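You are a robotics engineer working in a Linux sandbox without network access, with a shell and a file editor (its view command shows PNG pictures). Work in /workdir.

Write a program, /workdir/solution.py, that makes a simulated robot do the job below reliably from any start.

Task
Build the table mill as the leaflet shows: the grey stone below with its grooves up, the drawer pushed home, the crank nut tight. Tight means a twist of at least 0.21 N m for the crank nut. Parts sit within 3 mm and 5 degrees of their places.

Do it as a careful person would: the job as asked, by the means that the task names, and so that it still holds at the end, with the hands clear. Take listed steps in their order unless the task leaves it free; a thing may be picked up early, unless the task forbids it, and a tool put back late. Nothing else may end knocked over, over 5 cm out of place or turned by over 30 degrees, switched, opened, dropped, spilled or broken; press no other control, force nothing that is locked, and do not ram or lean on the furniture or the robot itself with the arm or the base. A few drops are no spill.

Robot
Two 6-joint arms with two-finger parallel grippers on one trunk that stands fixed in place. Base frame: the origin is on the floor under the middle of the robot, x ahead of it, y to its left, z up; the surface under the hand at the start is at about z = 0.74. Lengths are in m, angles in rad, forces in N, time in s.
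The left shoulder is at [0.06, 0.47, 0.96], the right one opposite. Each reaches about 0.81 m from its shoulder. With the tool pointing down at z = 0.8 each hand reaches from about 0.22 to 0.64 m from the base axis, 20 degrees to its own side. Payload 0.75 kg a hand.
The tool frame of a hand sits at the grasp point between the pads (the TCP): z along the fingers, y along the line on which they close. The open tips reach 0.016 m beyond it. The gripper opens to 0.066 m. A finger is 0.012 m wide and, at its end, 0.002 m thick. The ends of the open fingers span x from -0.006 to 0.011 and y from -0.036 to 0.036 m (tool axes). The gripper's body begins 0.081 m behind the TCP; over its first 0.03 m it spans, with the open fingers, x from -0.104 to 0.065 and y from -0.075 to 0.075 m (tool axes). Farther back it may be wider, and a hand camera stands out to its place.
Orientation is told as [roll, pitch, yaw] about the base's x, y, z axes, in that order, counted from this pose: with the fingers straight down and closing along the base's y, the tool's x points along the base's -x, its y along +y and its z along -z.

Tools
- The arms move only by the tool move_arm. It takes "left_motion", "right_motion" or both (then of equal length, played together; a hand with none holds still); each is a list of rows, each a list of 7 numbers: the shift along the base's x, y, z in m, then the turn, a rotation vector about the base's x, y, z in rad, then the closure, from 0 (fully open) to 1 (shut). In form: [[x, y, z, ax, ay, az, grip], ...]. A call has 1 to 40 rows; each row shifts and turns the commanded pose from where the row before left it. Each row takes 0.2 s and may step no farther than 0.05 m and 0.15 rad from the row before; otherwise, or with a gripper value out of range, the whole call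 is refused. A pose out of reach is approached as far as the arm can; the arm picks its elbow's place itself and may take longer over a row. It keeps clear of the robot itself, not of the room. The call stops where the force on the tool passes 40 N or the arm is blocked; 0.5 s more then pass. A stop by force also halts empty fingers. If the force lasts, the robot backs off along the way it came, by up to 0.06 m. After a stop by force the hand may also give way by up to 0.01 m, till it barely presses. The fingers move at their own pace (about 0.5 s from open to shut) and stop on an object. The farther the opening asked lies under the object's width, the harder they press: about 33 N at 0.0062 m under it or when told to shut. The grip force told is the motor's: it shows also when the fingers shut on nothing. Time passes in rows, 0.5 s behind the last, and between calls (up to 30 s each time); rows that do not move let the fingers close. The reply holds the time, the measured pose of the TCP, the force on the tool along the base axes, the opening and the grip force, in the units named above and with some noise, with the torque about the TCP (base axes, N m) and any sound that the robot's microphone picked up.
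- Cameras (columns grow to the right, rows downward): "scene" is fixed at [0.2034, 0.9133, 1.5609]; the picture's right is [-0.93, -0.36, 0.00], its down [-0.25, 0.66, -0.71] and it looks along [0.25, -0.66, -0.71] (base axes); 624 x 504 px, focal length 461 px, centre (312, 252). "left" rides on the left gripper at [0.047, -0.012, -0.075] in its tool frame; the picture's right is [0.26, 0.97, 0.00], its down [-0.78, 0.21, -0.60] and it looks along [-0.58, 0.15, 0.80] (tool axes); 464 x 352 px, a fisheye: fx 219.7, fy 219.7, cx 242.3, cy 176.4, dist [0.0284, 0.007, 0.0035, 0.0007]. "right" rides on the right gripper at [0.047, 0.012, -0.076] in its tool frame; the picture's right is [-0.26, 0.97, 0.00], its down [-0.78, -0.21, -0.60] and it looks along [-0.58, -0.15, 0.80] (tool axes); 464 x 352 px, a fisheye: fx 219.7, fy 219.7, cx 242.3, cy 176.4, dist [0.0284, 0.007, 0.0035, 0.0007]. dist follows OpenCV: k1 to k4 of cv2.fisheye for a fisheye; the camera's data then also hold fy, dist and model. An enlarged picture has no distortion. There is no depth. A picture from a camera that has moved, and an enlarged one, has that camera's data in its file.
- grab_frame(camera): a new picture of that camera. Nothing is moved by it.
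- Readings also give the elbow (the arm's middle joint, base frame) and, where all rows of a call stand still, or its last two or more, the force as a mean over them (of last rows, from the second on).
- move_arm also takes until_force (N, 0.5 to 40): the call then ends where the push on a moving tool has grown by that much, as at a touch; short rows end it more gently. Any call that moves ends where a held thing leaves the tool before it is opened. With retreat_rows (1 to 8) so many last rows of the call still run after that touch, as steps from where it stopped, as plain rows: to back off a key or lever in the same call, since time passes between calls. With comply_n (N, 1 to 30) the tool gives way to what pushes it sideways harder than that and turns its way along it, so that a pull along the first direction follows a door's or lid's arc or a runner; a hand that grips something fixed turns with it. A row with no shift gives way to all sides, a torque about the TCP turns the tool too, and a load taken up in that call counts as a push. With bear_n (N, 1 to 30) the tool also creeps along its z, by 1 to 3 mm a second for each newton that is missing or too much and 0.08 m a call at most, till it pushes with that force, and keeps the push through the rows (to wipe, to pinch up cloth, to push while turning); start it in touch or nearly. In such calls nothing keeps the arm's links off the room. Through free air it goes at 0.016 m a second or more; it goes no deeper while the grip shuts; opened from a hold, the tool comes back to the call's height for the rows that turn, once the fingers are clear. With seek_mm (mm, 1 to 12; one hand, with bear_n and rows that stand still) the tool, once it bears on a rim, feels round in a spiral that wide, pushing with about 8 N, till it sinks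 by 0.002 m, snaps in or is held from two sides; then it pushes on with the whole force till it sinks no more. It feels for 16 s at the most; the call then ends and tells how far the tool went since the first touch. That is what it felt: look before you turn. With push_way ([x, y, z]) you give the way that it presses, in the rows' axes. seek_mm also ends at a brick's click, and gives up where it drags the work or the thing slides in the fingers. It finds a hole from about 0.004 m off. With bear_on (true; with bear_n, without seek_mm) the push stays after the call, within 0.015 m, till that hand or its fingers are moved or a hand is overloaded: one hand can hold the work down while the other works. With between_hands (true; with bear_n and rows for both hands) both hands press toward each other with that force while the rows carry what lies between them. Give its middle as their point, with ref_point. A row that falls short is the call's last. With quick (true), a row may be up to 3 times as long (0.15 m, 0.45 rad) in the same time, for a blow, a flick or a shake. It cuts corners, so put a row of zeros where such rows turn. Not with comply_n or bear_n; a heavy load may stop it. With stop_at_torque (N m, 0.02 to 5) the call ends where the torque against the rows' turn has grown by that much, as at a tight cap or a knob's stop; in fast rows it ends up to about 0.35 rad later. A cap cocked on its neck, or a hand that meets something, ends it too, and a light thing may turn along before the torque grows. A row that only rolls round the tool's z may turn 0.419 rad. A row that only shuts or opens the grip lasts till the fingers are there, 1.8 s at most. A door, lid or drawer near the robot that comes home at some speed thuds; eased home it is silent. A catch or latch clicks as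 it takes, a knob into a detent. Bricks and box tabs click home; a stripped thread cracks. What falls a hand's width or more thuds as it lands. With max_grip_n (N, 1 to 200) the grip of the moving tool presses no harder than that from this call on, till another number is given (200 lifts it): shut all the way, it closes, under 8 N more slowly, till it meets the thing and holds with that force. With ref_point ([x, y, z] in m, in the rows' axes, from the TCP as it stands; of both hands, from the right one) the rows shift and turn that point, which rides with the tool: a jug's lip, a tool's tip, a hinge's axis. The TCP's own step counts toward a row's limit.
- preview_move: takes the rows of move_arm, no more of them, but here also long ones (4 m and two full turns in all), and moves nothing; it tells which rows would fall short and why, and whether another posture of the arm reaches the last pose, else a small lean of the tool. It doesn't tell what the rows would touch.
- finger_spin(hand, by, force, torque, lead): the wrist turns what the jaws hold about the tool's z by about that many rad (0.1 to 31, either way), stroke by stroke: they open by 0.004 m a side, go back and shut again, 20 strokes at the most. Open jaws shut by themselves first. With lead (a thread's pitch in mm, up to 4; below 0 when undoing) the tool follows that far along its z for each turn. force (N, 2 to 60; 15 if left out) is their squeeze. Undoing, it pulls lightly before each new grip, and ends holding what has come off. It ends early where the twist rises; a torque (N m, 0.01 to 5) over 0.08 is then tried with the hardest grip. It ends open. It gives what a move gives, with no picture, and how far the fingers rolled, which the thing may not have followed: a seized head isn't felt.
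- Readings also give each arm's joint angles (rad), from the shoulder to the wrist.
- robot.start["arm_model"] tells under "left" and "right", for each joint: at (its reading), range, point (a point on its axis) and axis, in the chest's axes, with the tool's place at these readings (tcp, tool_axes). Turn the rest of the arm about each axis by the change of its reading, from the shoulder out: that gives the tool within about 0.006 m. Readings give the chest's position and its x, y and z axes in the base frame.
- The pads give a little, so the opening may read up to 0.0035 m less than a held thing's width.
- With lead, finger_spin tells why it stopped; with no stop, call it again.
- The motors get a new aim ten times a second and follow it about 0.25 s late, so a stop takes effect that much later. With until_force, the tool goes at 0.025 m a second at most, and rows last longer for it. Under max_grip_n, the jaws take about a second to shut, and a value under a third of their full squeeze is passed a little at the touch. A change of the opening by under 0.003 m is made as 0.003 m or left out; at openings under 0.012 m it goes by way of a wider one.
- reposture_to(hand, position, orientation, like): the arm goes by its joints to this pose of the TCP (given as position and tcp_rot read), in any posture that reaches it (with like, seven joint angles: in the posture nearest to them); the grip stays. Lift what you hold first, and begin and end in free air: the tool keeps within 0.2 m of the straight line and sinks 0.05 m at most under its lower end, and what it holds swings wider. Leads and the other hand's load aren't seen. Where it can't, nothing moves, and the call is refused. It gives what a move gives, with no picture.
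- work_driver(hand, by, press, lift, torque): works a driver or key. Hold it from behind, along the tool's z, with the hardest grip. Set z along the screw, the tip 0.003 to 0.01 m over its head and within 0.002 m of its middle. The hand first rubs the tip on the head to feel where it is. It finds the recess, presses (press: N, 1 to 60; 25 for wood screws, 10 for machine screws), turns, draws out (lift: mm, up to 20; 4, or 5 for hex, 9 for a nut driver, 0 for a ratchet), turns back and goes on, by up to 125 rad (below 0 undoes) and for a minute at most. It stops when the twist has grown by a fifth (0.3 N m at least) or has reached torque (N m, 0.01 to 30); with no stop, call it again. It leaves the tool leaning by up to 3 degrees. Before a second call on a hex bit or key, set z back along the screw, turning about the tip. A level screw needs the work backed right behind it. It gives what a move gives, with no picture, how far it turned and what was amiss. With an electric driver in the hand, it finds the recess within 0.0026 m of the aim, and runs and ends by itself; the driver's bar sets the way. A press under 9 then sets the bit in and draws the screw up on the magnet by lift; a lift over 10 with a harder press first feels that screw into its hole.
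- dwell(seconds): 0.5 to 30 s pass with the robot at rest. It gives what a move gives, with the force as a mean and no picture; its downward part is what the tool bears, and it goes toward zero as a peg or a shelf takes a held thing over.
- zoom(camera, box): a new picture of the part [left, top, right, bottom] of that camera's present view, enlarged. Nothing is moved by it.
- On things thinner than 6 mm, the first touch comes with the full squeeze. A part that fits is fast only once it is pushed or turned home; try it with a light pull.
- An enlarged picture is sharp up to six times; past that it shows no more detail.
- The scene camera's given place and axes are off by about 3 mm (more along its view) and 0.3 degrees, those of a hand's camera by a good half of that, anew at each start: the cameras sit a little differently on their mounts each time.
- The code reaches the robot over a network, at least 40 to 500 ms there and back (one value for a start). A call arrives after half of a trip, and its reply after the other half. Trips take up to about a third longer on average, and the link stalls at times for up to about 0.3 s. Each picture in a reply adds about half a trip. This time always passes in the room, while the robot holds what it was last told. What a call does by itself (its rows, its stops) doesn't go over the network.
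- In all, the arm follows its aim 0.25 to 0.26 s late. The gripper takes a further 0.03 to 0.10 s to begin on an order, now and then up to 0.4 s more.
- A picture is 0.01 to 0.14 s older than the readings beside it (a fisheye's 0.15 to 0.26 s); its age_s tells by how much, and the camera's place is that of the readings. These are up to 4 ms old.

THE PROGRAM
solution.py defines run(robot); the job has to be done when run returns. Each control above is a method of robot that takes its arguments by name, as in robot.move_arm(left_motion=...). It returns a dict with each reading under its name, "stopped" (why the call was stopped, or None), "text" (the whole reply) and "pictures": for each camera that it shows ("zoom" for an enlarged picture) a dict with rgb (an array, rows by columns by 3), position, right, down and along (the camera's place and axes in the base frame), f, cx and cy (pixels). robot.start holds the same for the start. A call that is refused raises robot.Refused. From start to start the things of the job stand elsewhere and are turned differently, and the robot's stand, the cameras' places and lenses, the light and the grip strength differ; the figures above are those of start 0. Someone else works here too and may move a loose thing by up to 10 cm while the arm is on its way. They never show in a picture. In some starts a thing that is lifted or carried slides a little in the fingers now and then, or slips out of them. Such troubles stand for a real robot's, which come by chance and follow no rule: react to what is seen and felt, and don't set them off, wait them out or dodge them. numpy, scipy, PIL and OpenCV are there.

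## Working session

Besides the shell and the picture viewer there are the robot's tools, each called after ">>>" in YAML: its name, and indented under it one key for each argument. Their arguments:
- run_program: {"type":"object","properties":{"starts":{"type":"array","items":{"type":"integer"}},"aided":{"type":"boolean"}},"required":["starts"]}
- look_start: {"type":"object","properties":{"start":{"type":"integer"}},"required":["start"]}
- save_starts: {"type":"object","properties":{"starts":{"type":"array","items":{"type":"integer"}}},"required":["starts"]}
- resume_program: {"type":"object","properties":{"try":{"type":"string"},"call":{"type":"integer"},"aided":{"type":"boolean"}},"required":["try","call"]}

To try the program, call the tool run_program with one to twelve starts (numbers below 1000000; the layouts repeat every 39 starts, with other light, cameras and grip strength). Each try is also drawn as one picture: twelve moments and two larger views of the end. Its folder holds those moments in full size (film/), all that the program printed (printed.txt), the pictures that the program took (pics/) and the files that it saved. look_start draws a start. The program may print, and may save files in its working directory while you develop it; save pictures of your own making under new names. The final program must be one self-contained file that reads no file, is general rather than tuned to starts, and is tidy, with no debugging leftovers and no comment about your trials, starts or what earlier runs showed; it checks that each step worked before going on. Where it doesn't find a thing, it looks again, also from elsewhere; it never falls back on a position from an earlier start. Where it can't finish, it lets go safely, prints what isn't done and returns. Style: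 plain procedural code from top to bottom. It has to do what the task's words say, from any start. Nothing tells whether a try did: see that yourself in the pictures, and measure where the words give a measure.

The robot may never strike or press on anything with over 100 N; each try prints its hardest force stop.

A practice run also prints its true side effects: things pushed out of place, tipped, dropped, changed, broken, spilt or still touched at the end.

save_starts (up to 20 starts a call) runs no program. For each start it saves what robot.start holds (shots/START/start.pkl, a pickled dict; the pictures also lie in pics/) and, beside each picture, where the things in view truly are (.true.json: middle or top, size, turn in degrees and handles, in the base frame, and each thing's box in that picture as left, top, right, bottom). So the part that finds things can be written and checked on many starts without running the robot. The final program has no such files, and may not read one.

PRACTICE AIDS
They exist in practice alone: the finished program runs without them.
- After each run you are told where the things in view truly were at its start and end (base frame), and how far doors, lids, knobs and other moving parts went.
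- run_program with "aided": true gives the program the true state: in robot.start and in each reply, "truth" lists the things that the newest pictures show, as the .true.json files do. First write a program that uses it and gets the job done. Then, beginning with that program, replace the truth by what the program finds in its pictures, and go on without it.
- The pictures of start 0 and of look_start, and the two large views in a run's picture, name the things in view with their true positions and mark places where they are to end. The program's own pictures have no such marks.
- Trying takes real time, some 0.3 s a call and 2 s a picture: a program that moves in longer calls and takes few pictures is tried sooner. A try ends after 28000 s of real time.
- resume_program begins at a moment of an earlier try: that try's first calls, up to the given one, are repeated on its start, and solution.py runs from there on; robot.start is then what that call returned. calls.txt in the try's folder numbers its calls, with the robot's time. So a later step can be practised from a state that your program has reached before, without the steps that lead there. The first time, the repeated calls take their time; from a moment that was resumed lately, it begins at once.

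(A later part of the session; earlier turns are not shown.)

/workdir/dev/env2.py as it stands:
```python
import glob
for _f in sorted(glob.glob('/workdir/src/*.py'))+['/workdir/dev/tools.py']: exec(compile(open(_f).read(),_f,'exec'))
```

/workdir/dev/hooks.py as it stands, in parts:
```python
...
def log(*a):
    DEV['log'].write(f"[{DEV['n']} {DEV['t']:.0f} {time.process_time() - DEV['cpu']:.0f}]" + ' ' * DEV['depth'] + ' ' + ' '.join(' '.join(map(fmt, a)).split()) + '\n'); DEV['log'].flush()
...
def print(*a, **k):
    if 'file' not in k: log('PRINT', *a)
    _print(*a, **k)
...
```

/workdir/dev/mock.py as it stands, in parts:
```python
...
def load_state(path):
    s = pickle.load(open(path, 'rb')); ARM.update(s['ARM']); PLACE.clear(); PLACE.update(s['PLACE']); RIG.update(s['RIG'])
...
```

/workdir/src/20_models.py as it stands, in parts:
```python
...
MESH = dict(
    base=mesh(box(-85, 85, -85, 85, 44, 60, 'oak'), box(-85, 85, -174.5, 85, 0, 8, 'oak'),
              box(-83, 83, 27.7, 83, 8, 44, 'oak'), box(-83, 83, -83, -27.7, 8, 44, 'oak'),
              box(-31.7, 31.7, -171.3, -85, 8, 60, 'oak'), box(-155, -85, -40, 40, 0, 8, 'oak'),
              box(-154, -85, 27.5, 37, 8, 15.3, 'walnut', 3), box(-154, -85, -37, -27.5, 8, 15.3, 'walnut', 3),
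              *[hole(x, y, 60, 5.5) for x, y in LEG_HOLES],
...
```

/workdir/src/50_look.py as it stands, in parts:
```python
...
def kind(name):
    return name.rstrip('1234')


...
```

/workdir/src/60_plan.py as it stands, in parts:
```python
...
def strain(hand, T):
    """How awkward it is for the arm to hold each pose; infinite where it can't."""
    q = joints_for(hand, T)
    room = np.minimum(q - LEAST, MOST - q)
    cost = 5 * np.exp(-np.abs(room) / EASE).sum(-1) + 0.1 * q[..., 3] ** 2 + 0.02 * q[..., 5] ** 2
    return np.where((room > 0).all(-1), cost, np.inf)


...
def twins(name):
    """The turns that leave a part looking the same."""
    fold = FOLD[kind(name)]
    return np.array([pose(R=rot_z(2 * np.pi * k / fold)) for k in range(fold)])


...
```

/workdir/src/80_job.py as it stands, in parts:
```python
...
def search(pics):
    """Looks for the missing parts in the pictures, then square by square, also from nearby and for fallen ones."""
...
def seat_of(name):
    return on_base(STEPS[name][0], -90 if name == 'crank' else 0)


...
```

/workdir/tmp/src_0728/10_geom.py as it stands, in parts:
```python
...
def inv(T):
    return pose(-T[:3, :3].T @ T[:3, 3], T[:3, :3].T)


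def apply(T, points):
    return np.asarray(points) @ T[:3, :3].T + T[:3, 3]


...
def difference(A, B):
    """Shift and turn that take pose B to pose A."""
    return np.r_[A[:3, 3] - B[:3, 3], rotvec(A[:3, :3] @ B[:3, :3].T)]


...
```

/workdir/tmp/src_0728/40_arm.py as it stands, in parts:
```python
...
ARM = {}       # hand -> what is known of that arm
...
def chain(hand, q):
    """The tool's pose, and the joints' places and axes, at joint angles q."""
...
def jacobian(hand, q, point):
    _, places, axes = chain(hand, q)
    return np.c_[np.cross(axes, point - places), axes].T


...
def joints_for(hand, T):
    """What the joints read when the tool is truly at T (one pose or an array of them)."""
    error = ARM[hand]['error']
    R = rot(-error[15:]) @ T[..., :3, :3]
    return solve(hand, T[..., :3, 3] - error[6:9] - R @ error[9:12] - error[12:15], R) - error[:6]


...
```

```bash
cd /workdir && cat runs/037_start8/printed.txt; n=$(grep -n "> mount crank" runs/037_start8/log.txt | head -1 | cut -d: -f1); sed -n "$n,+400p" runs/037_start8/log.txt | grep -v "calibrate\|measure lid\|measure nut\|settle\|check_base" | cut -c1-170 | head -90
```

```text
Trying anew: there is no place to put the crank down.
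Trying anew: there is no place to put the crank down.
Trying anew: there is no place to put the crank down.
Trying anew: there is no place to put the crank down.
Trying anew: there is no place to put the crank down.
Trying anew: there is no place to put the crank down.
The mill is built and its nut is tight.
[1132 1364 215] > mount crank
[1134 1364 215]  all_in_place (2) True
[1134 1364 221]  plan_fetching (0) crank 22.1 left tilt 7 camz 0.13 w 27.8 at [-3.8 -1 18.6]
[1134 1364 221]  > take crank 0.045
[1135 1379 221]   travel (1) left [2.7 0.9 -5.8 -7.1 14.3 -1.1]
[1137 1379 223]   measure crank True score 0.62 l:0.61/258 s:0.62/300 moved [-0.1 0.3 0.2 -6.4 -5.7 5.6]
[1141 1386 223]   slide (2) left left -1.4 [1.2 -0.5 1.3 -1.2 -5.4 4.7] [-5.2 3.2 1.8]
[1142 1386 224]   measure crank True score 0.60 l:0.60/300 moved [-0.5 -0.2 -0.1 4.5 -1.8 -9.5]
[1145 1390 224]   slide (3) left left 0.4 [0.7 -1.1 -0.4 6.6 4.7 -6.7] [1.7 -0.8 2.9]
[1148 1393 224]   set_opening (1) left 0.0 -> 23.8
[1152 1398 224]   slide (4) left left 1.1 [2.9 -1.4 1.1 -7.6 -19.3 9.2] [-0.4 0.2 -6.2]
[1154 1398 226]   measure crank True score 0.53 l:0.49/300 s:0.57/300 moved [2.9 0.2 1.3 -10.4 5.5 145.6]
[1154 1398 226]  > put_away left
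[1154 1398 226]   ! Setback there is no place to put the crank down
[1154 1398 226]  ! Setback there is no place to put the crank down
[1154 1398 226] PRINT Trying anew: there is no place to put the crank down.
[1154 1398 226] > take_stock
[1155 1405 226]  travel (1) right [-0.7 0.8 -6.8 -38.6 3.9 -4]
[1158 1405 228]  measure crank True score 0.55 l:0.52/300 s:0.59/300 moved [-0.1 0 -0.2 1.3 -1 0.6]
[1166 1405 228] > mount crank
[1168 1405 228]  all_in_place (2) True
[1168 1405 228]  > put_away left
[1168 1405 229]   ! Setback there is no place to put the crank down
[1168 1405 229]  ! Setback there is no place to put the crank down
[1168 1405 229] PRINT Trying anew: there is no place to put the crank down.
[1168 1405 229] > take_stock
[1169 1410 229]  travel (1) right [-0.1 -0.5 3 12.8 2.9 0.7]
[1172 1410 230]  measure crank True score 0.54 l:0.51/300 s:0.58/300 moved [0 0 0 1.2 -0.1 -0.6]
[1180 1410 231] > mount crank
[1182 1410 231]  all_in_place (2) True
[1182 1410 231]  > put_away left
[1182 1410 231]   ! Setback there is no place to put the crank down
[1182 1410 231]  ! Setback there is no place to put the crank down
[1182 1410 231] PRINT Trying anew: there is no place to put the crank down.
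[1182 1410 231] > take_stock
[1183 1414 231]  travel (1) right [1.6 0.3 -2.5 -11.3 -2.6 -0.9]
[1186 1414 233]  measure crank True score 0.56 l:0.53/300 s:0.59/300 moved [-0.1 0 -0.1 -0.3 -1 0.6]
[1194 1414 233] > mount crank
[1196 1414 233]  all_in_place (2) True
[1196 1414 234]  > put_away left
[1196 1414 234]   ! Setback there is no place to put the crank down
[1196 1414 234]  ! Setback there is no place to put the crank down
[1196 1414 234] PRINT Trying anew: there is no place to put the crank down.
[1196 1414 234] > take_stock
[1197 1419 234]  travel (1) right [-0.9 -1.9 2.7 8.2 -0.5 4.9]
[1200 1419 235]  measure crank True score 0.55 l:0.52/300 s:0.59/300 moved [0.1 -0.1 0.1 2.6 1.7 -0.8]
[1208 1419 235] > mount crank
[1210 1419 235]  all_in_place (2) True
[1210 1419 235]  > put_away left
[1210 1419 235]   ! Setback there is no place to put the crank down
[1210 1419 235]  ! Setback there is no place to put the crank down
[1210 1419 235] PRINT Trying anew: there is no place to put the crank down.
[1210 1419 235] > take_stock
[1211 1423 235]  travel (1) right [0.5 1.5 -1.8 -4.1 -1.7 3.1]
[1214 1423 236]  measure crank True score 0.54 l:0.52/300 s:0.56/300 moved [0 0 0.1 -1.9 0.4 0.2]
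[1222 1423 236] > mount crank
[1224 1423 236]  all_in_place (2) True
[1224 1423 237]  > put_away left
[1224 1423 237]   ! Setback there is no place to put the crank down
[1224 1423 237]  ! Setback there is no place to put the crank down
[1224 1423 237] PRINT Trying anew: there is no place to put the crank down.
[1224 1423 237] > take_stock
[1225 1427 237]  travel (1) right [-0.1 -0.6 2.1 5.5 1.9 0.8]
[1228 1427 238]  measure crank True score 0.56 l:0.53/300 s:0.58/300 moved [0 0 -0.1 1.5 -0.2 -0.2]
[1236 1427 238] > mount crank
[1238 1427 238]  all_in_place (2) True
[1238 1427 238]  > put_away left
[1239 1434 238]   travel (1) left [4.1 -1.1 6.8 14.4 -49.6 -2.7]
[1250 1447 238]   slide (11) left left 19.5 [0.3 -0.9 -19.5 1.9 22.1 -3.7] [-13.9 6.8 30.3]
[1252 1450 238]   relax (2) left [2.8 -1.3 -2.6]
[1253 1450 238]   set_opening (1) left 34.8 -> 34.7
[1255 1453 238]   slide (2) left left 0.4 [-0.3 -0.3 0.4 -4.9 -9.6 -0.9] [1.7 -0.9 -4.7]
[1257 1456 238]   slide (2) left left 0.5 [0.7 0.7 0.5 -1.8 -12 5] [0.2 -0.8 -4]
[1257 1456 238]  > take_stock
[1258 1462 239]   travel (1) left [-5.6 3.9 -3.5 12.3 9.1 -21]
[1259 1463 239]   travel (1) right [-0.4 2.6 -4 -13.2 -1.9 -2.9]
[1268 1463 239]   measure crank True score 0.68 s:0.67/211 s:0.68/189 s:0.68/195 moved [0 0.4 -0.1 0.4 9.3 -11.5]
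[1268 1463 243]  plan_fetching (0) crank 15.4 left tilt 60 camz -0.87 w 14.7 at [51.6 -5.5 36.2]
[1268 1463 243]  > take crank 0.045
[1269 1476 244]   travel (1) left [7.3 3.8 1.4 -51.9 -34.2 39.1]
[1271 1476 244]   measure crank True score 0.69 l:0.73/289 s:0.66/300 moved [-0.1 0 0.1 -1.3 3.8 1.9]
[1274 1480 244]   slide (2) left left 0.2 [0.5 -0.4 -0.4 1.2 28.2 -15.4] [2.8 -0.8 1.1]
[1275 1480 244]   measure crank True score 0.72 l:0.72/292 moved [0 0.1 -0.1 1.4 2.8 1.6]
[1281 1486 244]   slide (3) left left 0.1 [0.4 -0.6 -0.2 -8.8 -12.2 3.5] [2 0 2.2]
[1282 1487 244]   set_opening (1) left 0.0 -> 15.0
[1286 1493 244]   slide (4) left left -0.3 [-0.4 0.2 -0.3 3.1 -17.5 3.9] [9 -0.8 -6]
[1288 1493 246]   measure crank True score 0.62 l:0.63/300 s:0.61/255 moved [-1.2 -0.6 1 2.3 -5.7 -2.4]
[1288 1493 246]  > set_down left 0.032 0.032 0
[1290 1513 247]   travel (2) left [-3.6 1.2 7.1 -3.4 -13.3 43.8]
[1294 1518 251]   measure crank True score 0.60 l:0.68/300 r:0.45/83 s:0.49/112 moved [0.5 0.4 -0.2 -8.7 -9.8 -3]
```

```bash
cd /workdir && export OMP_NUM_THREADS=1 OPENBLAS_NUM_THREADS=1; cat > tmp/droop.py <<'E'
exec(open('dev/mock.py').read())
import glob,re
np.set_printoptions(precision=1,suppress=True)
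for d in sorted(glob.glob('runs/037_*')):
    L=open(d+'/log.txt').read().split('\n'); seen=set()
    for i,l in enumerate(L):
        m=re.match(r'\[(\d+) .*> set_down (\w+)',l)
        if m:
            load_state(f'{d}/dbg/state_{m[1]}.pkl'); h=m[2]; name=ARM[h]['held']
            if kind(name) not in ('bed','runner','case','frame','hopper','drawer') or (name in seen and 'start11' not in d): continue
            seen.add(name)
            G=inv(ARM[h]['in_hand'])
            # tilt of closing line in part frame, and side of the centre
            c=apply(ARM[h]['in_hand'],MESH[name]['mass_centre']); side=np.sign(c[1])
            s=seat_of(name)@twins(name); T=s@G; st=strain(h,T); k=st.argmin()
            print(d[-7:],m[1],name,h,'droop %.3f'%(side*G[2,1]),'tilt %.0f'%np.degrees(np.arccos(-G[2,2])),'com',c*1e3,'w %.1f'%(ARM[h]['width']*1e3),'q2 %.2f'%joints_for(h,T[k])[2], 'strain %.1f'%st[k])
E
python3 tmp/droop.py | sort -k3,3 -s
```

```text
_start0 127 bed left droop 0.011 tilt 1 com [  1.9 -30.9  13.7] w 36.4 q2 1.18 strain 0.1
tart100 126 bed left droop 0.016 tilt 1 com [ 2.2 30.6 15.4] w 35.5 q2 1.16 strain 0.2
start11 183 bed left droop 0.008 tilt 25 com [ 6.9 31.3 17.2] w 38.3 q2 0.55 strain 5.5
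start11 248 bed left droop 0.012 tilt 26 com [ 7.1 30.6 15.9] w 36.7 q2 0.58 strain 4.8
start11 257 bed left droop 0.037 tilt 9 com [ 4.9 30.5 19.6] w 35.8 q2 0.20 strain inf
start11 275 bed left droop -0.023 tilt 13 com [ 4.6 30.8 17.1] w 35.8 q2 0.20 strain inf
start11 293 bed left droop -0.071 tilt 17 com [ 4.2 30.7 12.5] w 36.0 q2 0.20 strain inf
start11 311 bed left droop -0.039 tilt 12 com [ 3.5 30.8 13.9] w 35.5 q2 0.20 strain inf
start11 329 bed left droop -0.028 tilt 10 com [ 3.4 30.8 13.2] w 35.5 q2 0.21 strain inf
start11 347 bed left droop -0.081 tilt 5 com [ 2.9 31.1 11.9] w 35.8 q2 0.21 strain inf
start11 362 bed left droop -0.143 tilt 9 com [ 2.5 31.6 11.7] w 35.8 q2 0.21 strain inf
start11 377 bed left droop -0.115 tilt 7 com [ 2.4 30.8 12.5] w 35.8 q2 0.21 strain inf
start11 426 bed left droop 0.017 tilt 25 com [ 6.9 30.2 15.5] w 36.5 q2 0.21 strain inf
start11 459 bed left droop 0.079 tilt 18 com [ 5.8 30.6 19.3] w 36.7 q2 0.21 strain inf
start11 508 bed left droop 0.008 tilt 27 com [ 7.1 30.8 16.2] w 38.3 q2 0.62 strain 3.7
start14 221 bed left droop -0.010 tilt 1 com [  2.2 -31.   13.2] w 35.3 q2 1.07 strain 0.3
start23 164 bed left droop 0.003 tilt 0 com [ 2.3 30.6 14.8] w 35.3 q2 1.15 strain 0.2
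start26 146 bed left droop 0.017 tilt 16 com [ -0.6 -30.5  16.5] w 37.5 q2 0.89 strain 0.9
_start3 127 bed left droop 0.007 tilt 1 com [  1.9 -31.4  13.8] w 36.8 q2 1.23 strain 0.1
start31 162 bed left droop 0.001 tilt 0 com [  2.1 -30.5  14.4] w 35.1 q2 1.15 strain 0.2
_start8 133 bed left droop 0.008 tilt 0 com [ 2.1 31.7 13.7] w 36.7 q2 0.95 strain 0.5
_start0 364 case left droop -0.007 tilt 0 com [  1.5 -44.5  34. ] w 36.4 q2 1.19 strain 0.1
tart100 433 case left droop -0.012 tilt 1 com [  3.2 -44.5  37.6] w 36.5 q2 1.14 strain 0.1
start14 570 case left droop 0.008 tilt 1 com [  4.  -44.4  37.8] w 36.4 q2 1.13 strain 0.2
start23 484 case left droop 0.001 tilt 0 com [  1.6 -44.   36.4] w 36.5 q2 1.19 strain 0.1
start26 465 case left droop -0.000 tilt 22 com [ 13.5 -44.8  33.3] w 36.6 q2 0.99 strain 0.3
_start3 365 case left droop -0.003 tilt 0 com [  2.2 -44.1  36.6] w 36.4 q2 1.23 strain 0.1
start31 579 case left droop 0.010 tilt 8 com [  5.3 -44.1  37.3] w 36.5 q2 1.21 strain 0.1
_start8 475 case left droop -0.007 tilt 8 com [ -0.6 -43.9  37. ] w 36.7 q2 1.03 strain 0.3
_start0 55 drawer left droop -0.004 tilt 0 com [-8.9 24.  21.7] w 2.9 q2 1.54 strain 0.0
tart100 53 drawer left droop 0.001 tilt 15 com [-4.1 24.  23.7] w 2.9 q2 1.70 strain 0.1
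start11 54 drawer right droop -0.004 tilt 0 com [-19.9  -0.8  21.9] w 50.9 q2 0.21 strain inf
start11 105 drawer right droop -0.003 tilt 22 com [  7.6 -24.4  25. ] w 3.1 q2 1.13 strain 0.4
start14 73 drawer right droop -0.008 tilt 15 com [  0.4 -29.3  26.2] w 2.9 q2 0.20 strain inf
start23 59 drawer left droop 0.005 tilt 9 com [ 11.2 -23.8  22.9] w 2.7 q2 1.63 strain 0.2
start26 54 drawer left droop -0.004 tilt 29 com [ 9.1 29.1 24.9] w 3.0 q2 1.64 strain 0.2
_start3 53 drawer left droop 0.003 tilt 23 com [-3.4 29.  26.6] w 2.8 q2 1.38 strain 0.1
start31 82 drawer left droop -0.011 tilt 15 com [-12.9 -23.5  19.6] w 2.8 q2 1.47 strain 0.1
_start8 60 drawer left droop -0.000 tilt 39 com [ 7.6 29.4 25.5] w 2.8 q2 1.94 strain 0.5
_start0 888 frame left droop 0.002 tilt 32 com [  1.3 -67.9   8.4] w 20.9 q2 1.67 strain 0.1
tart100 918 frame left droop -0.008 tilt 30 com [-42.8  68.2  35.5] w 21.1 q2 1.33 strain 0.1
start14 1056 frame left droop 0.035 tilt 30 com [47.9 68.1 39.6] w 21.2 q2 1.81 strain 0.2
start23 1044 frame left droop -0.000 tilt 31 com [-42.6 -68.1  36. ] w 21.0 q2 1.81 strain 0.1
start26 1206 frame left droop 0.003 tilt 30 com [46.1 67.2 36.7] w 21.2 q2 1.46 strain 0.2
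_start3 865 frame left droop 0.014 tilt 24 com [-43.8 -67.7  31.4] w 20.8 q2 1.76 strain 0.1
start31 1235 frame left droop -0.005 tilt 30 com [-41.7  68.7  37.5] w 21.0 q2 1.33 strain 0.1
_start8 989 frame left droop 0.015 tilt 38 com [40.6 68.6 42.2] w 21.0 q2 1.76 strain 0.2
_start0 966 hopper left droop 0.009 tilt 54 com [22.4 46.2 26.5] w 2.9 q2 1.45 strain 0.2
tart100 1023 hopper left droop 0.009 tilt 38 com [ 3.1 45.9 41.5] w 2.9 q2 1.67 strain 0.2
start14 1147 hopper left droop 0.030 tilt 37 com [  2.5 -45.2  40.4] w 3.6 q2 1.60 strain 0.1
start26 1316 hopper left droop 0.055 tilt 53 com [22.6 44.7 25.1] w 3.9 q2 1.24 strain 0.2
_start3 942 hopper left droop 0.007 tilt 39 com [  3.1 -45.5  41. ] w 3.2 q2 1.69 strain 0.1
start31 1321 hopper left droop 0.020 tilt 39 com [  4.6 -45.7  40.2] w 3.4 q2 1.65 strain 0.1
_start8 1097 hopper left droop 0.005 tilt 39 com [  2.8 -45.7  42.8] w 3.2 q2 1.50 strain 0.1
_start0 312 runner left droop 0.003 tilt 7 com [  4.1 -32.9  20.7] w 33.1 q2 1.21 strain 0.1
tart100 363 runner left droop 0.004 tilt 1 com [ 2.2 32.4 19.1] w 32.6 q2 1.13 strain 0.2
start11 819 runner left droop -0.004 tilt 30 com [ 9.6 33.9 20.2] w 34.9 q2 0.71 strain 1.8
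start11 853 runner left droop -0.040 tilt 5 com [ 1.4 33.5 19.5] w 33.7 q2 0.21 strain inf
start11 906 runner left droop 0.007 tilt 28 com [ 8.9 32.6 18.4] w 34.7 q2 0.61 strain 3.2
start11 962 runner left droop 0.013 tilt 28 com [  8.9 -31.1  22.1] w 33.5 q2 0.63 strain 2.8
start11 1008 runner left droop 0.005 tilt 28 com [ 9.  32.9 20. ] w 34.6 q2 0.62 strain 3.1
start11 1062 runner left droop 0.012 tilt 29 com [  8.5 -30.7  21.6] w 33.1 q2 0.68 strain 2.1
start11 1090 runner left droop 0.010 tilt 28 com [  8.9 -32.1  18.6] w 33.1 q2 0.57 strain 4.3
start14 509 runner left droop -0.006 tilt 1 com [  2.6 -32.7  19.2] w 33.1 q2 1.07 strain 0.2
start23 431 runner left droop 0.000 tilt 1 com [  1.9 -32.   19.8] w 32.2 q2 1.12 strain 0.2
start26 409 runner left droop -0.011 tilt 22 com [ 7.2 32.9 18.9] w 34.0 q2 0.97 strain 0.4
_start3 311 runner left droop 0.022 tilt 8 com [  4.  -31.5  20.3] w 32.4 q2 1.25 strain 0.1
start31 521 runner left droop 0.006 tilt 0 com [  2.  -32.8  19. ] w 33.5 q2 1.14 strain 0.2
_start8 411 runner left droop -0.002 tilt 6 com [ 3.6 33.4 19.4] w 33.6 q2 0.95 strain 0.4
```

```bash
cd /workdir && n=$(grep -n "> mount runner" runs/037_start11/log.txt | head -1 | cut -d: -f1); sed -n "$n,+130p" runs/037_start11/log.txt | grep -v "calibrate\|check_base" | cut -c1-170 | head -80
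```

```text
[784 1125 230] > mount runner
[787 1125 231]  measure nut False score 0.16 s:0.16/163 moved [0 0 0 0 0 0]
[787 1125 231]  all_in_place (3) False
[787 1125 231]  > take_stock
[788 1135 231]   travel (1) left [-22.4 -1.5 -10.3 11.3 131.4 -128.6]
[790 1145 231]   travel (2) right [-3.2 9.2 -4.9 21.1 -10.4 1.1]
[799 1145 232]   measure runner True score 0.90 s:0.89/188 s:0.91/252 s:0.90/287 moved [0 0 0 0 0.2 0]
[799 1145 232]   measure case True score 0.77 s:0.76/300 s:0.77/300 s:0.78/300 moved [0 0.1 -0.1 0.2 0.1 0]
[799 1145 232]   measure damsel True score 0.58 s:0.60/72 s:0.57/85 moved [0 0.1 0 1.3 -0.6 0]
[799 1145 232]   measure leg1 True score 0.73 s:0.72/94 s:0.75/102 moved [0.1 0 -0.1 -0.2 -0.3 0]
[799 1145 232]   measure leg2 True score 0.80 s:0.78/95 s:0.82/99 s:0.79/79 moved [0.1 0.1 -0.1 0.3 -0.5 0]
[799 1145 232]   measure leg3 True score 0.81 s:0.79/95 s:0.82/105 s:0.82/112 moved [0.1 0 -0.2 -0.1 0.1 0]
[799 1145 232]   measure leg4 True score 0.78 s:0.82/108 s:0.76/96 s:0.76/108 moved [0 0 0 0.2 -0.1 0]
[799 1145 232]   measure frame True score 0.80 s:0.80/300 s:0.80/300 moved [0 0 0 0.3 0.2 0.2]
[799 1145 232]   measure hopper True score 0.76 s:0.76/300 s:0.76/300 s:0.76/300 moved [0 0 0 0 0.1 0]
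[799 1145 232]   measure crank True score 0.67 s:0.67/185 s:0.67/210 moved [0.1 0.2 -0.2 0 0.3 0.1]
[799 1145 232]   measure lid True score 0.72 s:0.72/232 s:0.71/250 s:0.74/229 moved [0 0 -0.1 0.1 -0.1 0]
[799 1145 233]   measure nut True score 0.81 s:0.77/64 s:0.82/70 s:0.82/78 s:0.81/77 moved [0 0 0 -0.2 0.4 -0.1]
[799 1145 235]  plan_fetching (0) runner 9.6 left tilt 30 camz -0.5 w 36.6 at [-26.7 17 35.3]
[799 1145 235]  > take runner 0.045
[800 1156 235]   travel (1) left [10.4 -5.9 -1.7 5.2 -33.5 -39.3]
[802 1156 235]   measure runner True score 0.74 l:0.62/300 s:0.85/300 moved [0 0.1 -0.3 -2.6 -0.8 0]
[803 1158 235]   settle (1) left [1.8 -0.4 2.1 0.9 -7.5 -4.8]
[806 1162 236]   slide (3) left left -0.0 [-0.6 0 0 4.2 -7.8 0.3] [-4.5 2.2 2.6]
[807 1162 236]   measure runner True score 0.72 l:0.72/300 moved [-0.4 0.9 1.7 -5.3 3.9 0]
[807 1162 236]   settle (0) left [-0.4 -0.7 -0.7 -7.7 -5.6 3.2]
[809 1165 236]   slide (2) left left 0.8 [1.7 -1.6 -0.6 3 3.9 -1.9] [1 -0.1 3]
[811 1168 236]   settle (2) left [-0.7 0.5 -0.1 2 -2.3 1.1]
[812 1169 236]   set_opening (1) left 0.0 -> 34.9
[817 1176 236]   slide (5) left left -1.3 [-2 -0.1 -1.3 -27.7 -36.5 7] [0.9 -1 -10.1]
[819 1176 237]   measure runner True score 0.56 l:0.42/300 s:0.71/300 moved [1.5 -1.6 -2.1 -2.3 -2.2 -8.4]
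[819 1176 237]  > set_down left 0.022 0.012
[820 1185 238]   travel (1) left [1.1 6 7.4 -3.1 12.6 -6.5]
[825 1196 241]   measure runner True score 0.62 l:0.67/300 r:0.59/208 s:0.59/300 moved [-0.1 -2.6 -0.4 -132.9 -26.5 7.4]
[827 1202 241]   REPLY stopped in row 5 (left hand): the force on the tool passed its limit at 40 N (the readings are from after the stop); the commanded pose is now the 
[827 1202 241]   ! Setback the left arm stopped in row 5 (left hand): the force on the tool passed its limit at 40 N (the readings are from after the stop)
[827 1202 241]  ! Setback the left arm stopped in row 5 (left hand): the force on the tool passed its limit at 40 N (the readings are from after the stop)
[827 1202 241] PRINT Trying anew: the left arm stopped in row 5 (left hand): the force on the tool passed its limit at 40 N (the readings are from after the stop).
[827 1202 241] > take_stock
[829 1204 241]  REPLY stopped in row 3 (left hand): the force on the tool passed its limit at 40 N (the readings are from after the stop); the commanded pose is now the m
[829 1204 241]  ! Setback the left arm stopped in row 3 (left hand): the force on the tool passed its limit at 40 N (the readings are from after the stop)
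[829 1204 241] PRINT Trying anew: the left arm stopped in row 3 (left hand): the force on the tool passed its limit at 40 N (the readings are from after the stop).
[829 1204 241] > take_stock
[832 1209 241]  REPLY stopped in row 4 (left hand): the force on the tool passed its limit at 40 N (the readings are from after the stop); the commanded pose is now the m
[832 1209 241]  ! Setback the left arm stopped in row 4 (left hand): the force on the tool passed its limit at 40 N (the readings are from after the stop)
[832 1209 241] PRINT Trying anew: the left arm stopped in row 4 (left hand): the force on the tool passed its limit at 40 N (the readings are from after the stop).
[832 1209 241] > take_stock
[834 1212 241]  REPLY stopped in row 3 (left hand): the force on the tool passed its limit at 40 N (the readings are from after the stop); the commanded pose is now the m
[834 1212 241]  ! Setback the left arm stopped in row 3 (left hand): the force on the tool passed its limit at 40 N (the readings are from after the stop)
[834 1212 241] PRINT Trying anew: the left arm stopped in row 3 (left hand): the force on the tool passed its limit at 40 N (the readings are from after the stop).
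[834 1212 241] > take_stock
[835 1213 241]  REPLY stopped in row 3 (left hand): the force on the tool passed its limit at 40 N (the readings are from after the stop); the commanded pose is now the m
[835 1213 241]  ! Setback the left arm stopped in row 3 (left hand): the force on the tool passed its limit at 40 N (the readings are from after the stop)
[835 1213 241] PRINT Trying anew: the left arm stopped in row 3 (left hand): the force on the tool passed its limit at 40 N (the readings are from after the stop).
[835 1213 241] > take_stock
[836 1214 241]  slide (1) left left 0.0 [0.2 -0.6 0 8.7 12.4 6] [-24.6 25 -9]
[837 1216 241]  REPLY stopped in row 3 (left hand): the force on the tool passed its limit at 40 N (the readings are from after the stop); the commanded pose is now the m
[837 1216 241]  ! Setback the left arm stopped in row 3 (left hand): the force on the tool passed its limit at 40 N (the readings are from after the stop)
[837 1216 241] PRINT Trying anew: the left arm stopped in row 3 (left hand): the force on the tool passed its limit at 40 N (the readings are from after the stop).
[837 1216 241] > take_stock
[838 1218 241]  REPLY stopped in row 4 (left hand): the force on the tool passed its limit at 40 N (the readings are from after the stop); the commanded pose is now the m
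[838 1218 241]  ! Setback the left arm stopped in row 4 (left hand): the force on the tool passed its limit at 40 N (the readings are from after the stop)
[838 1218 241] PRINT Trying anew: the left arm stopped in row 4 (left hand): the force on the tool passed its limit at 40 N (the readings are from after the stop).
[838 1218 241] > take_stock
[840 1228 241]  travel (2) right [-5 11.4 -7 19.1 -17 1.6]
[843 1228 245]  measure runner True score 0.56 l:0.67/300 s:0.45/300 moved [4.2 -5.3 1.6 -364.8 -309.4 88.9]
[851 1228 245]  measure damsel True score 0.55 s:0.54/72 s:0.56/87 moved [0 -0.1 0 -1.3 0.7 0]
[851 1228 246]  measure leg1 True score 0.73 s:0.71/93 s:0.74/101 moved [0.1 0.1 -0.1 0 0 0]
[851 1228 246]  measure leg2 True score 0.81 s:0.79/95 s:0.82/100 s:0.81/80 moved [0.1 0.1 -0.2 0.2 -0.3 0]
[851 1228 246]  measure leg3 True score 0.81 s:0.78/96 s:0.82/105 s:0.82/112 moved [0.1 0 -0.1 -0.1 0.1 0]
[851 1228 246]  measure leg4 True score 0.79 s:0.82/108 s:0.77/96 s:0.78/107 moved [0.1 0 0 0.6 -1 0]
[851 1228 246]  measure frame True score 0.80 s:0.79/300 s:0.81/300 moved [-0.1 0 0.1 -0.5 -0.1 -0.2]
[851 1228 246]  measure hopper True score 0.76 s:0.76/300 s:0.76/300 s:0.75/300 moved [0 0 0 0.1 0 0]
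[851 1228 246]  measure crank True score 0.68 s:0.68/184 s:0.67/209 moved [0.1 0.2 -0.3 1.7 -1.9 -0.6]
[851 1228 246]  measure lid True score 0.72 s:0.72/232 s:0.71/250 s:0.74/229 moved [0.1 0 -0.1 0.1 -0.1 0]
[851 1228 246]  measure nut True score 0.81 s:0.77/64 s:0.82/70 s:0.82/78 s:0.82/77 moved [0 0 0 0.3 0.1 0.9]
[851 1228 246] > mount runner
[853 1228 246]  all_in_place (2) True
[853 1228 247]  > set_down left 0.005 0.005
[854 1241 248]   travel (1) left [-7.9 7.7 -10.5 17.5 7.1 -3.6]
```

```bash
cd /workdir && cat > tmp/sw.py <<'E'
import glob,re
for d in sorted(glob.glob('runs/03[3-7]_*')):
    try: L=open(d+'/log.txt').read().split('\n')
    except: continue
    cur=None
    for l in L:
        m=re.search(r'plan_fetching \(0\) (\w+) \S+ (\w+) tilt (\d+) camz (\S+)',l)
        if m:
            if cur and int(cur[2])>5: print(d[5:],*cur)
            cur=[m[1],m[2][0],m[3],m[4],'|'] if m[1] in('bed','runner','case') else None; held=False
        if cur:
            m=re.search(r'set_opening.* (\S+) -> (\S+)',l)
            if m:
                held=m[1]=='0.0'; cur.append('w'+m[2] if held else 'open')
            m=re.search(r'\[\d+ (\d+) .*measure '+cur[0]+r' .*moved \[(.*)\]',l)
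            if m and held:
                v=[float(x) for x in m[2].split()]; cur.append('%.0f'%(v[3]**2+v[4]**2)**.5)
E
python3 tmp/sw.py | cut -c1-170
```

```text
037_start0 runner l 8 -0.14 | w33.1 7 6 4 2 open
037_start11 bed l 30 -0.5 | w39.4 89 7 20 22 6 1 open
037_start11 bed l 30 -0.49 | w38.2 75 294 94 70 82 34 204 83 77 20 6 2 open
037_start11 bed l 30 -0.51 | w38.2 85
037_start11 bed l 30 -0.51 | w39.4 227 9 3 2 open
037_start11 bed l 30 -0.5 | w39.2 67 4 2 3 open
037_start11 runner l 30 -0.5 | w34.9 3 136 478 44 2 3 open
037_start11 runner l 30 -0.51 | w35.1 40 4 10 17 8 open
037_start11 runner l 30 -0.5 | w33.5 27 2 5 8 open
037_start11 runner l 30 -0.51 | w35.1 38 3 7 15 6 open
037_start26 bed l 23 0.38 | w39.1 126 4 1 45 80 2 open
037_start26 runner l 22 -0.38 | w34.0 4 75 2 9 open
037_start26 case l 15 -0.26 | w36.6 6 9 3 6 open
037_start3 runner l 7 -0.13 | w32.4 8 29 1 1 open
037_start8 runner l 8 -0.14 | w33.6 26 6 2 5 1 open
037_start8 case l 7 0.13 | w36.7 9 8 4 18 10 0 open
```

```bash
cd /workdir && sed -n '63,100p' runs/037_start31/log.txt | grep -i "drawer" | cut -c1-170; grep -n "end of its reach" -B12 runs/037_start0/log.txt | cut -c1-260 | head -30
```

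```text
[59 123 37]  measure drawer True score 0.76 s:0.76/218 s:0.76/185 s:0.77/155 s:0.71/89 moved [-5.4 -14.3 -0.9 -11.2 1.9 3140.2]
[59 123 39] > mount drawer
[61 123 40]  plan_fetching (0) drawer 1.7 left tilt 15 camz 0.26 w 4.0 at [0 24 35]
[61 123 40]  > take drawer 0.045
[64 135 40]   measure drawer True score 0.74 l:0.74/227 s:0.74/300 moved [-0.2 1.5 0.8 3.8 -1.6 2.1]
[70 143 41]   measure drawer True score 0.65 l:0.65/269 moved [0.1 0.1 0.2 -1.3 -0.3 -2.7]
[82 156 42]   measure drawer True score 0.65 l:0.63/215 s:0.67/286 moved [-0.4 1 1.1 -22.9 -21.1 8.1]
908-[1009 1423 226]   calibrate left True score 0.76/63 [0.1 0 0.2 -0.1 -0.1 0.5] r [0.3 -0.1 0.4 -0.1 -0.4 1.4]
909-[1009 1423 226]   measure crank True score 0.55 l:0.55/108 moved [0.1 0.2 -0.8 -21.7 7.8 -2.1]
910-[1009 1423 226]   settle (0) left [-0.8 -0.3 -3.3 -11.9 3.1 15.1]
911-[1012 1428 226]   slide (3) left left -1.6 [0.3 -0.9 1.4 -8.2 -2.1 17.8] [-1.7 -0.8 2.9]
912-[1012 1428 226]   settle (0) left [0.3 -0.9 1.4 -8.2 -2.1 17.8]
913-[1013 1429 226]   set_opening (1) left 0.0 -> 15.1
914-[1017 1435 226]   slide (4) left left 0.9 [0.5 0 0.9 -8.6 -3.4 -16] [4.7 1.2 -7.2]
915-[1018 1435 226]   calibrate left True score 0.79/30 [0.2 -0.2 0.2 -0.6 0 -0.1] r [0.3 -0.2 0.3 -0.6 -0.2 0.5]
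916-[1019 1435 228]   measure crank True score 0.53 l:0.47/124 s:0.56/300 moved [-0.7 0.1 -0.7 -6.6 3.2 -15.7]
917-[1019 1435 228]  > set_down left 0.032 0.032 0
918-[1020 1442 228]   travel (1) right [1.1 -2.5 -8 -45.6 -14.5 -23.4]
919-[1021 1447 229]   REPLY None ['left hand out of reach, approached as far as the arm can: row 14 (row 14: joint 5 at its end (1 is at the shoulder); short by 0.005 m and 0.017 rad)']
920:[1021 1447 229]   ! Setback the left arm is at the end of its reach
921:[1021 1447 229]  ! Setback the left arm is at the end of its reach
922:[1021 1447 229] PRINT Trying anew: the left arm is at the end of its reach.
```

```bash
cd /workdir && for s in 0 3 8 14 100 26; do echo == $s; grep "OFF crank" runs/037_start$s/log.txt | tail -3 | cut -c1-120; grep "plan_fetching (0) crank" runs/037_start$s/log.txt | tail -1 | cut -c1-120;  grep "OFF runner" runs/037_start$s/log.txt | tail -2 | cut -c1-120; grep -n "> tighten\|END" runs/037_start$s/log.txt | cut -c1-60; done
```

```text
== 0
[1054 1494 238]   OFF crank [-0.2 0.1 23.9 28.7 64.9] yaw 0.1 left
[1060 1501 239]   OFF crank [0.9 -0.6 1.7 -10.1 21] yaw 0.1 left
[1071 1514 240]   OFF crank [0.5 0 0.4 -5.7 9.4] yaw 2.3 free
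[1002 1405 223]  plan_fetching (0) crank 4.5 left tilt 45 camz 0.7 w 15.0 at [51.1 -7.2 33.9]
[332 513 105]   OFF runner [0.5 -0.7 2 -12.4 17] yaw -1.3 left
[342 526 105]   OFF runner [-0.7 -1.4 -0.5 -5.6 -3.8] yaw -1.9 free
1060:[1169 1638 251] > tighten
1329:[1410 2094 263] END MB 366
== 3
[1036 1420 214]   OFF crank [-0.5 0.7 20.2 -8.3 -16.7] yaw -0.7 left
[1046 1435 220]   OFF crank [-0.6 -0.5 0.4 2 4.7] yaw 0.3 left
[1057 1452 223]   OFF crank [0.3 0.4 0.4 -3.5 0.7] yaw 1.1 free
[979 1324 192]  plan_fetching (0) crank 4.1 left tilt 45 camz 0.7 w 15.0 at [51.1 -7.2 33.9]
[331 501 95]   OFF runner [0.1 -0.1 1.6 -2.1 5.5] yaw -0.2 left
[341 511 95]   OFF runner [0.8 -1.6 -0.4 -0.8 -5.7] yaw -0.3 free
1026:[1159 1580 233] > tighten
1316:[1424 2060 247] END MB 392
== 8
[1316 1540 256]   OFF crank [-0.1 -0.1 22.6 -7.3 3.2] yaw 0.3 left
[1323 1547 258]   OFF crank [1 0 1.4 -0.6 4.7] yaw 0.4 left
[1336 1562 261]   OFF crank [0.1 0.8 0.2 -1.6 -8] yaw 2.8 free
[1268 1463 243]  plan_fetching (0) crank 15.4 left tilt 60 camz -0.87 w 14.7 at [51.6 -5.5 36.2]
[442 560 99]   OFF runner [1.2 0.5 1.1 -6.7 -23.9] yaw -0.6 left
[452 569 100]   OFF runner [0.7 0.7 -0.6 2.2 -2.9] yaw -1.2 free
1213:[1442 1682 279] > tighten
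1624:[1818 2300 294] END MB 363
== 14
[1226 1754 308]   OFF crank [1.2 0.1 21.9 -1.1 -7.7] yaw -0.3 left
[1235 1764 310]   OFF crank [0 1.2 0.2 2.7 -2.5] yaw -0.1 left
[1245 1776 311]   OFF crank [0 -0.2 0.3 -2.1 -8.5] yaw -3.1 free
[1185 1671 300]  plan_fetching (0) crank 9.0 left tilt 45 camz -0.7 w 15.2 at [52 -3.8 37.4]
[538 861 213]   OFF runner [-0.4 0.7 1.6 1.4 -0.3] yaw 0.8 left
[549 872 213]   OFF runner [-0.3 0.7 -0.5 -1 -6] yaw 0.3 free
1182:[1343 1899 326] > tighten
1471:[1601 2419 338] END MB 454
== 100
[1169 1566 332]   OFF crank [0.9 0.4 22.7 -7.9 -8.9] yaw -1.2 left
[1177 1575 337]   OFF crank [-0.5 0.4 0.8 -11.3 13.4] yaw 0.6 left
[1188 1591 340]   OFF crank [-0.5 0.5 0.4 -8 6.6] yaw -1.5 free
[1105 1468 313]  plan_fetching (0) crank 5.0 left tilt 46 camz 0.72 w 15.0 at [51.1 -7.2 33.9]
[401 570 149]   OFF runner [0.2 -0.1 1.7 -2.1 -13.4] yaw 0.2 left
[412 582 150]   OFF runner [-0.3 0.9 -0.5 8.9 -1.5] yaw 0.6 free
1147:[1299 1724 360] > tighten
1457:[1578 2218 374] END MB 489
== 26
[1430 1785 350]   OFF crank [-0.1 -0.3 23.1 -1.7 -11.2] yaw -0.5 right
[1438 1794 353]   OFF crank [0.1 -0.3 0.6 0.1 -9.4] yaw -1.4 right
[1449 1806 355]   OFF crank [0.1 -0.2 0.2 -4.4 7.6] yaw -1.9 free
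[1361 1680 331]  plan_fetching (0) crank 10.4 left tilt 8 camz 0.14 w 27.9 at [-3.8 1 18.6]
[432 558 104]   OFF runner [-0.6 -0.8 0.1 2.6 8.8] yaw -0.4 left
[442 569 104]   OFF runner [-1 0.3 -0.2 6.5 -6] yaw -0.5 free
1393:[1623 2015 380] > tighten
1742:[1943 2560 393] END MB 366
```

```bash
cd /workdir && export OMP_NUM_THREADS=1 OPENBLAS_NUM_THREADS=1; cat > tmp/rel.py <<'E'
exec(open('dev/mock.py').read())
import glob
np.set_printoptions(precision=1,suppress=True)
part=sys.argv[1]
for d in sys.argv[2:]:
    load_state(sorted(glob.glob(f'runs/{d}/dbg/state_*.pkl'),key=os.path.getmtime)[-1])
    rows=[l.split() for l in open(f'runs/{d}/joints.txt')]
    i0=[i for i,r in enumerate(rows) if r[1]==part][-1]; h=rows[i0][0]
    T0=chain(h,np.array(rows[i0-2][2:8],float))[0]; print(d,h)
    for r in rows[i0-3:i0+6]:
        T=chain(h,np.array(r[2:8],float))[0]
        print('  ',r[1],'tool frame',(inv(T0)@T)[:3,3]*1e3,'base',(T-T0)[:3,3]*1e3,difference(T,T0)[3:]*1e3,'w %.1f'%(float(r[-1])*1e3),np.array(r[20:23],float))
E
python3 tmp/rel.py crank 037_start14 037_start8 037_start0 037_start100
```

```text
037_start14 left
   crank tool frame [-0.1 -0.  -0.1] base [-0.  -0.   0.1] [-0.  -0.   1.9] w 15.1 [-8.5 12.4  1.6]
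   crank tool frame [0. 0. 0.] base [0. 0. 0.] [0. 0. 0.] w 15.1 [-7.8 12.5  1.5]
   crank tool frame [-0.6 -0.   1. ] base [ 1.1 -0.3 -0.3] [-5.3 -0.2 -0.9] w 15.1 [ 0.4 -7.1  2.3]
   crank tool frame [ 0.8 -0.9 -0. ] base [-0.8 -0.6 -0.6] [ 5.4  0.2 -5.2] w 15.1 [-1.2  4.4  0.1]
   None tool frame [ 3.5 -6.7 -3. ] base [-6.2 -5.2 -0.8] [ -1.   -2.8 -10.1] w 25.9 [ 2.7 -2.8  0.5]
   None tool frame [ 4.7 -4.1 -5.6] base [-8.1 -2.1  0.4] [27.3 15.6 -8.7] w 25.9 [ 1.   0.5 -4.3]
   None tool frame [ 1.2 -4.3 -7.6] base [-7.2 -2.9  4.2] [ 29.4  16.7 -19.4] w 25.9 [ 0.2 -1.  -4.2]
   None tool frame [ -5.9  -1.6 -11.8] base [-4.6 -1.4 12.4] [ 24.2  13.3 -18.7] w 25.9 [ 3.8 -6.7 -3.2]
   None tool frame [-18.1   0.9 -30. ] base [-8.3  0.3 34.1] [ 16.3   6.8 -10.6] w 25.9 [  9.9 -15.1  -2.2]
037_start8 left
   crank tool frame [ 0.5  0.4 -0.1] base [-0.2  0.5 -0.4] [4.1 1.6 1.3] w 15.0 [-8.8 15.2  2.3]
   crank tool frame [0. 0. 0.] base [0. 0. 0.] [0. 0. 0.] w 15.0 [-2.3  1.8  2.2]
   crank tool frame [0.7 0.2 0.8] base [ 0.5  0.1 -1. ] [ 2.5 -1.   2.3] w 15.0 [-10.4  17.1   2.9]
   crank tool frame [0.8 0.9 2.2] base [ 1.8  0.4 -1.7] [ 2.4 -5.2 -5.9] w 15.0 [ 0.1 -8.7  0.7]
   None tool frame [-1.7  8.2  7.2] base [ 9.3  5.7 -1.5] [ 0.8 -5.7  5.3] w 26.6 [ 0.8 -6.1 -0.3]
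   None tool frame [-2.6  7.8  3.8] base [6.7 6.  0.8] [11.4  3.  15.7] w 26.2 [-4.7  5.7 -1.8]
   None tool frame [-11.5   7.8  -0.3] base [ 7.   5.7 10.6] [15.2  3.7 24.9] w 26.2 [-3.9  5.8 -2. ]
   None tool frame [-7.7  1.6 -5. ] base [-0.6  1.5  9.2] [17.5  0.7 24.2] w 26.2 [  9.5 -16.7  -5.6]
   None tool frame [-7.5  4.  -8.3] base [-2.7  4.7 10.5] [19.1  2.2 30.9] w 26.2 [  9.5 -17.8  -4.5]
037_start0 left
   crank tool frame [ 1.8  0.1 -4.3] base [-1.8  0.6  4.2] [-1.4  0.1 -1.5] w 15.1 [-11.2  13.9   0.6]
   crank tool frame [0. 0. 0.] base [0. 0. 0.] [0. 0. 0.] w 15.1 [-12.1  15.2   2.4]
   crank tool frame [ 1.7 -0.9  1.1] base [2.1 0.5 0.3] [-6.1  1.8 -0.4] w 14.8 [-9.8  8.   1.1]
   crank tool frame [ 1.5 -0.9  1.2] base [2.1 0.5 0.2] [-2.9 -0.7 -0.9] w 14.8 [-5.8  6.2  0.6]
   None tool frame [ 4.5 -2.3  2.4] base [5.2 1.3 1.3] [-3.3 -8.7 -5.1] w 25.9 [-1.1  1.1  1. ]
   None tool frame [ 4.1 -5.  -1.4] base [2.9 4.8 3.5] [13.6  6.2  5.8] w 25.9 [ 1.6 -2.1 -5.9]
   None tool frame [ 6.1 -1.4 -8.1] base [-1.1  2.5  9.8] [18.3  5.5  4.9] w 25.9 [ 1.1  0.2 -4.5]
   None tool frame [ 5.1  0.7 -9.6] base [-3.3  0.8 10.3] [19.2  6.3 -0.4] w 25.9 [ 4.1 -3.5 -4.8]
   None tool frame [  6.6   0.7 -11.3] base [-3.4  1.  12.6] [17.7  5.6  4.2] w 25.9 [ 3.2 -3.3 -4.7]
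037_start100 left
   crank tool frame [-0.7 -0.3 -1.8] base [-1.7  0.6  0.6] [-14.3 -17.3 -34.5] w 14.9 [0.2 1.4 2.6]
   crank tool frame [0. 0. 0.] base [0. 0. 0.] [0. 0. 0.] w 14.9 [-5.6 10.7  1.3]
   crank tool frame [ 0.8 -0.1  1. ] base [ 1.3 -0.1  0. ] [-4.8  1.  -0.3] w 14.9 [-8.1  6.   1.8]
   crank tool frame [ 0.7 -0.3  1. ] base [ 1.3 -0.  -0.1] [-4.2  0.8  0.4] w 14.9 [-6.9  9.   1.7]
   None tool frame [-0.3 -0.1  0.6] base [ 0.3  0.1 -0.6] [-3.2  5.8  4.4] w 25.9 [-0.1 -0.2 -0.4]
   None tool frame [ 4.7 -5.5 -0.8] base [3.3 4.9 4.2] [15.3  8.9  3.5] w 26.2 [  6.5 -11.6  -5.3]
   None tool frame [ 4.4 -4.  -7.2] base [-2.1  4.5  7.9] [25.3 14.  14.4] w 25.9 [ 2.7 -3.8 -4.5]
   None tool frame [  7.2  -0.8 -10.6] base [-3.7  1.5 12.2] [20.2 11.1 17. ] w 25.9 [-0.2  3.1 -3.9]
   None tool frame [ 16.8  -0.4 -26.1] base [-10.    2.2  29.3] [16.1  6.9 17. ] w 25.9 [  6.3 -10.2  -4.2]
```

```bash
cd /workdir && export OMP_NUM_THREADS=1 OPENBLAS_NUM_THREADS=1; cat > tmp/rel.py <<'E'
exec(open('dev/mock.py').read())
import glob
np.set_printoptions(precision=2,suppress=True)
part=sys.argv[1]
for d in sys.argv[2:]:
    load_state(sorted(glob.glob(f'runs/{d}/dbg/state_*.pkl'),key=os.path.getmtime)[-1])
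    rows=[l.split() for l in open(f'runs/{d}/joints.txt')]
    i0=[i for i,r in enumerate(rows) if r[1]==part][-1]; h=rows[i0][0]
    print(d,h); q0=np.array(rows[i0-2][2:8],float)
    for r in rows[i0-5:i0+4]:
        q=np.array(r[2:8],float); aim=np.array(r[8:14],float); w=np.array(r[20:26],float); J=jacobian(h,q,chain(h,q)[0][:3,3])
        print('  ',r[1][:4],'q',((q-q0)*1e3).round().astype(int),'aim-q',((aim-q)*1e3).round().astype(int),'tau',J.T@w)
E
python3 tmp/rel.py crank 037_start14 037_start8 037_start0
```

```text
037_start14 left
   cran q [  0  -7  13   4  -9 -10] aim-q [  1  41 -89  -6  39  23] tau [-0.44 -2.43 -1.68  0.23 -0.53 -0.01]
   cran q [-1  1 -1  3  2 -7] aim-q [   2   43 -104  -15   43   36] tau [ 2.07  0.29  2.29 -0.02  2.44 -0.01]
   cran q [ 0  1 -3  0  2 -1] aim-q [   2   44 -111  -15   48   35] tau [ 1.52  0.32  2.29 -0.12  2.37 -0.05]
   cran q [0 0 0 0 0 0] aim-q [   2   48 -122  -18   55   39] tau [ 1.9   0.35  2.26 -0.08  2.34 -0.06]
   cran q [ 2  2 -1 -2 -6  0] aim-q [  31   46 -121  -16   60   39] tau [-2.96 -2.03 -1.98 -0.22 -1.25 -0.11]
   cran q [-1  2 -3 -1  2  7] aim-q [ -15   46 -119  -17   53   32] tau [ 1.39  0.27  0.71  0.04  0.7  -0.06]
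   None q [-12  -1   7   7  -4  -9] aim-q [  -4   49 -129  -25   59   48] tau [ 0.15 -0.7  -0.93  0.24 -0.53  0.  ]
   None q [-13   1 -13 -17  36  30] aim-q [  -6   28 -142  -21   60   44] tau [ 0.73  2.76  1.51 -0.28  0.21 -0.06]
   None q [-10  -1 -22 -29  39  54] aim-q [   4   18 -126  -17   54   36] tau [-0.36  2.67  1.36 -0.43  0.   -0.04]
037_start8 left
   cran q [  0 -42  46   9 -10  -9] aim-q [ -3 -14   5  15  25 -19] tau [-0.07 -0.73 -0.11 -0.02  0.3  -0.04]
   cran q [  0 -13  10  -3   4   4] aim-q [ -8 -15  -8   9  26  -8] tau [ 2.64  0.9   2.42 -0.42  2.69 -0.08]
   cran q [ 0  0  0 -3  3  5] aim-q [ -9  -9 -18  10  27  -9] tau [ 1.7   0.07  1.87 -0.36  2.39 -0.05]
   cran q [0 0 0 0 0 0] aim-q [ -1  -8 -12  11  20  -9] tau [-0.27 -1.15 -0.33 -0.03  0.45 -0.07]
   cran q [ 0  6 -9 -2  4  4] aim-q [ -5 -14  -3  13  16 -13] tau [ 1.78 -0.04  2.05 -0.32  2.86 -0.03]
   cran q [  3   2   4  11 -10  -4] aim-q [ 21 -10 -15   1  30  -5] tau [-3.49 -0.98 -1.26  0.04 -1.26  0.04]
   None q [ 16   4   1  10 -11  -3] aim-q [  8 -12 -12   1  31  -6] tau [-2.31 -0.28 -0.73 -0.02 -1.09  0.02]
   None q [ 11   4 -14 -16  14  25] aim-q [  0 -20 -24   0  32   2] tau [-0.11  1.93  1.84 -0.53  0.9  -0.05]
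   None q [  9   1 -43 -43  40  62] aim-q [ -8 -27 -14   5  28  -5] tau [ 0.39  1.97  1.81 -0.44  0.99 -0.02]
037_start0 left
   cran q [ -4 -16  -5 -23  29  35] aim-q [-13 -30   5  74  -4 -63] tau [-1.23  1.93 -2.    0.01 -2.46 -0.03]
   cran q [ -3 -15  16   4  -1  -1] aim-q [ -3  -8   2  79  -9 -64] tau [-0.52  0.48 -0.66 -0.04 -0.67 -0.03]
   cran q [ -1 -14  14  -1  -1   0] aim-q [ -2   7 -20  73  -5 -51] tau [ 1.07  1.46  3.96 -0.65  2.67 -0.14]
   cran q [0 0 0 0 0 0] aim-q [ -2   7 -19  74  -8 -52] tau [ 1.26  0.53  3.65 -0.48  2.85 -0.1 ]
   cran q [ 5  1 -3 -7 -6  6] aim-q [ 15   6 -16  81  -2 -58] tau [-0.81  0.69  2.56 -0.63  1.74 -0.14]
   cran q [ 4  2 -4 -3 -4  5] aim-q [  2   5 -15  77  -4 -57] tau [ 0.13  0.42  1.66 -0.41  1.09 -0.15]
   None q [  9   2  -5   4 -12   7] aim-q [ -2   4 -14  70   4 -59] tau [ 0.   -0.43  0.04 -0.02  0.24 -0.01]
   None q [  7  -6  -6 -18  19  28] aim-q [-10 -22 -12  66   3 -51] tau [-0.23  3.57  1.59 -0.42 -0.15 -0.05]
   None q [ -2 -16  -8 -23  36  35] aim-q [-11 -22  -4  72  -5 -63] tau [ 0.6   2.87  1.56 -0.23  0.22 -0.01]
```

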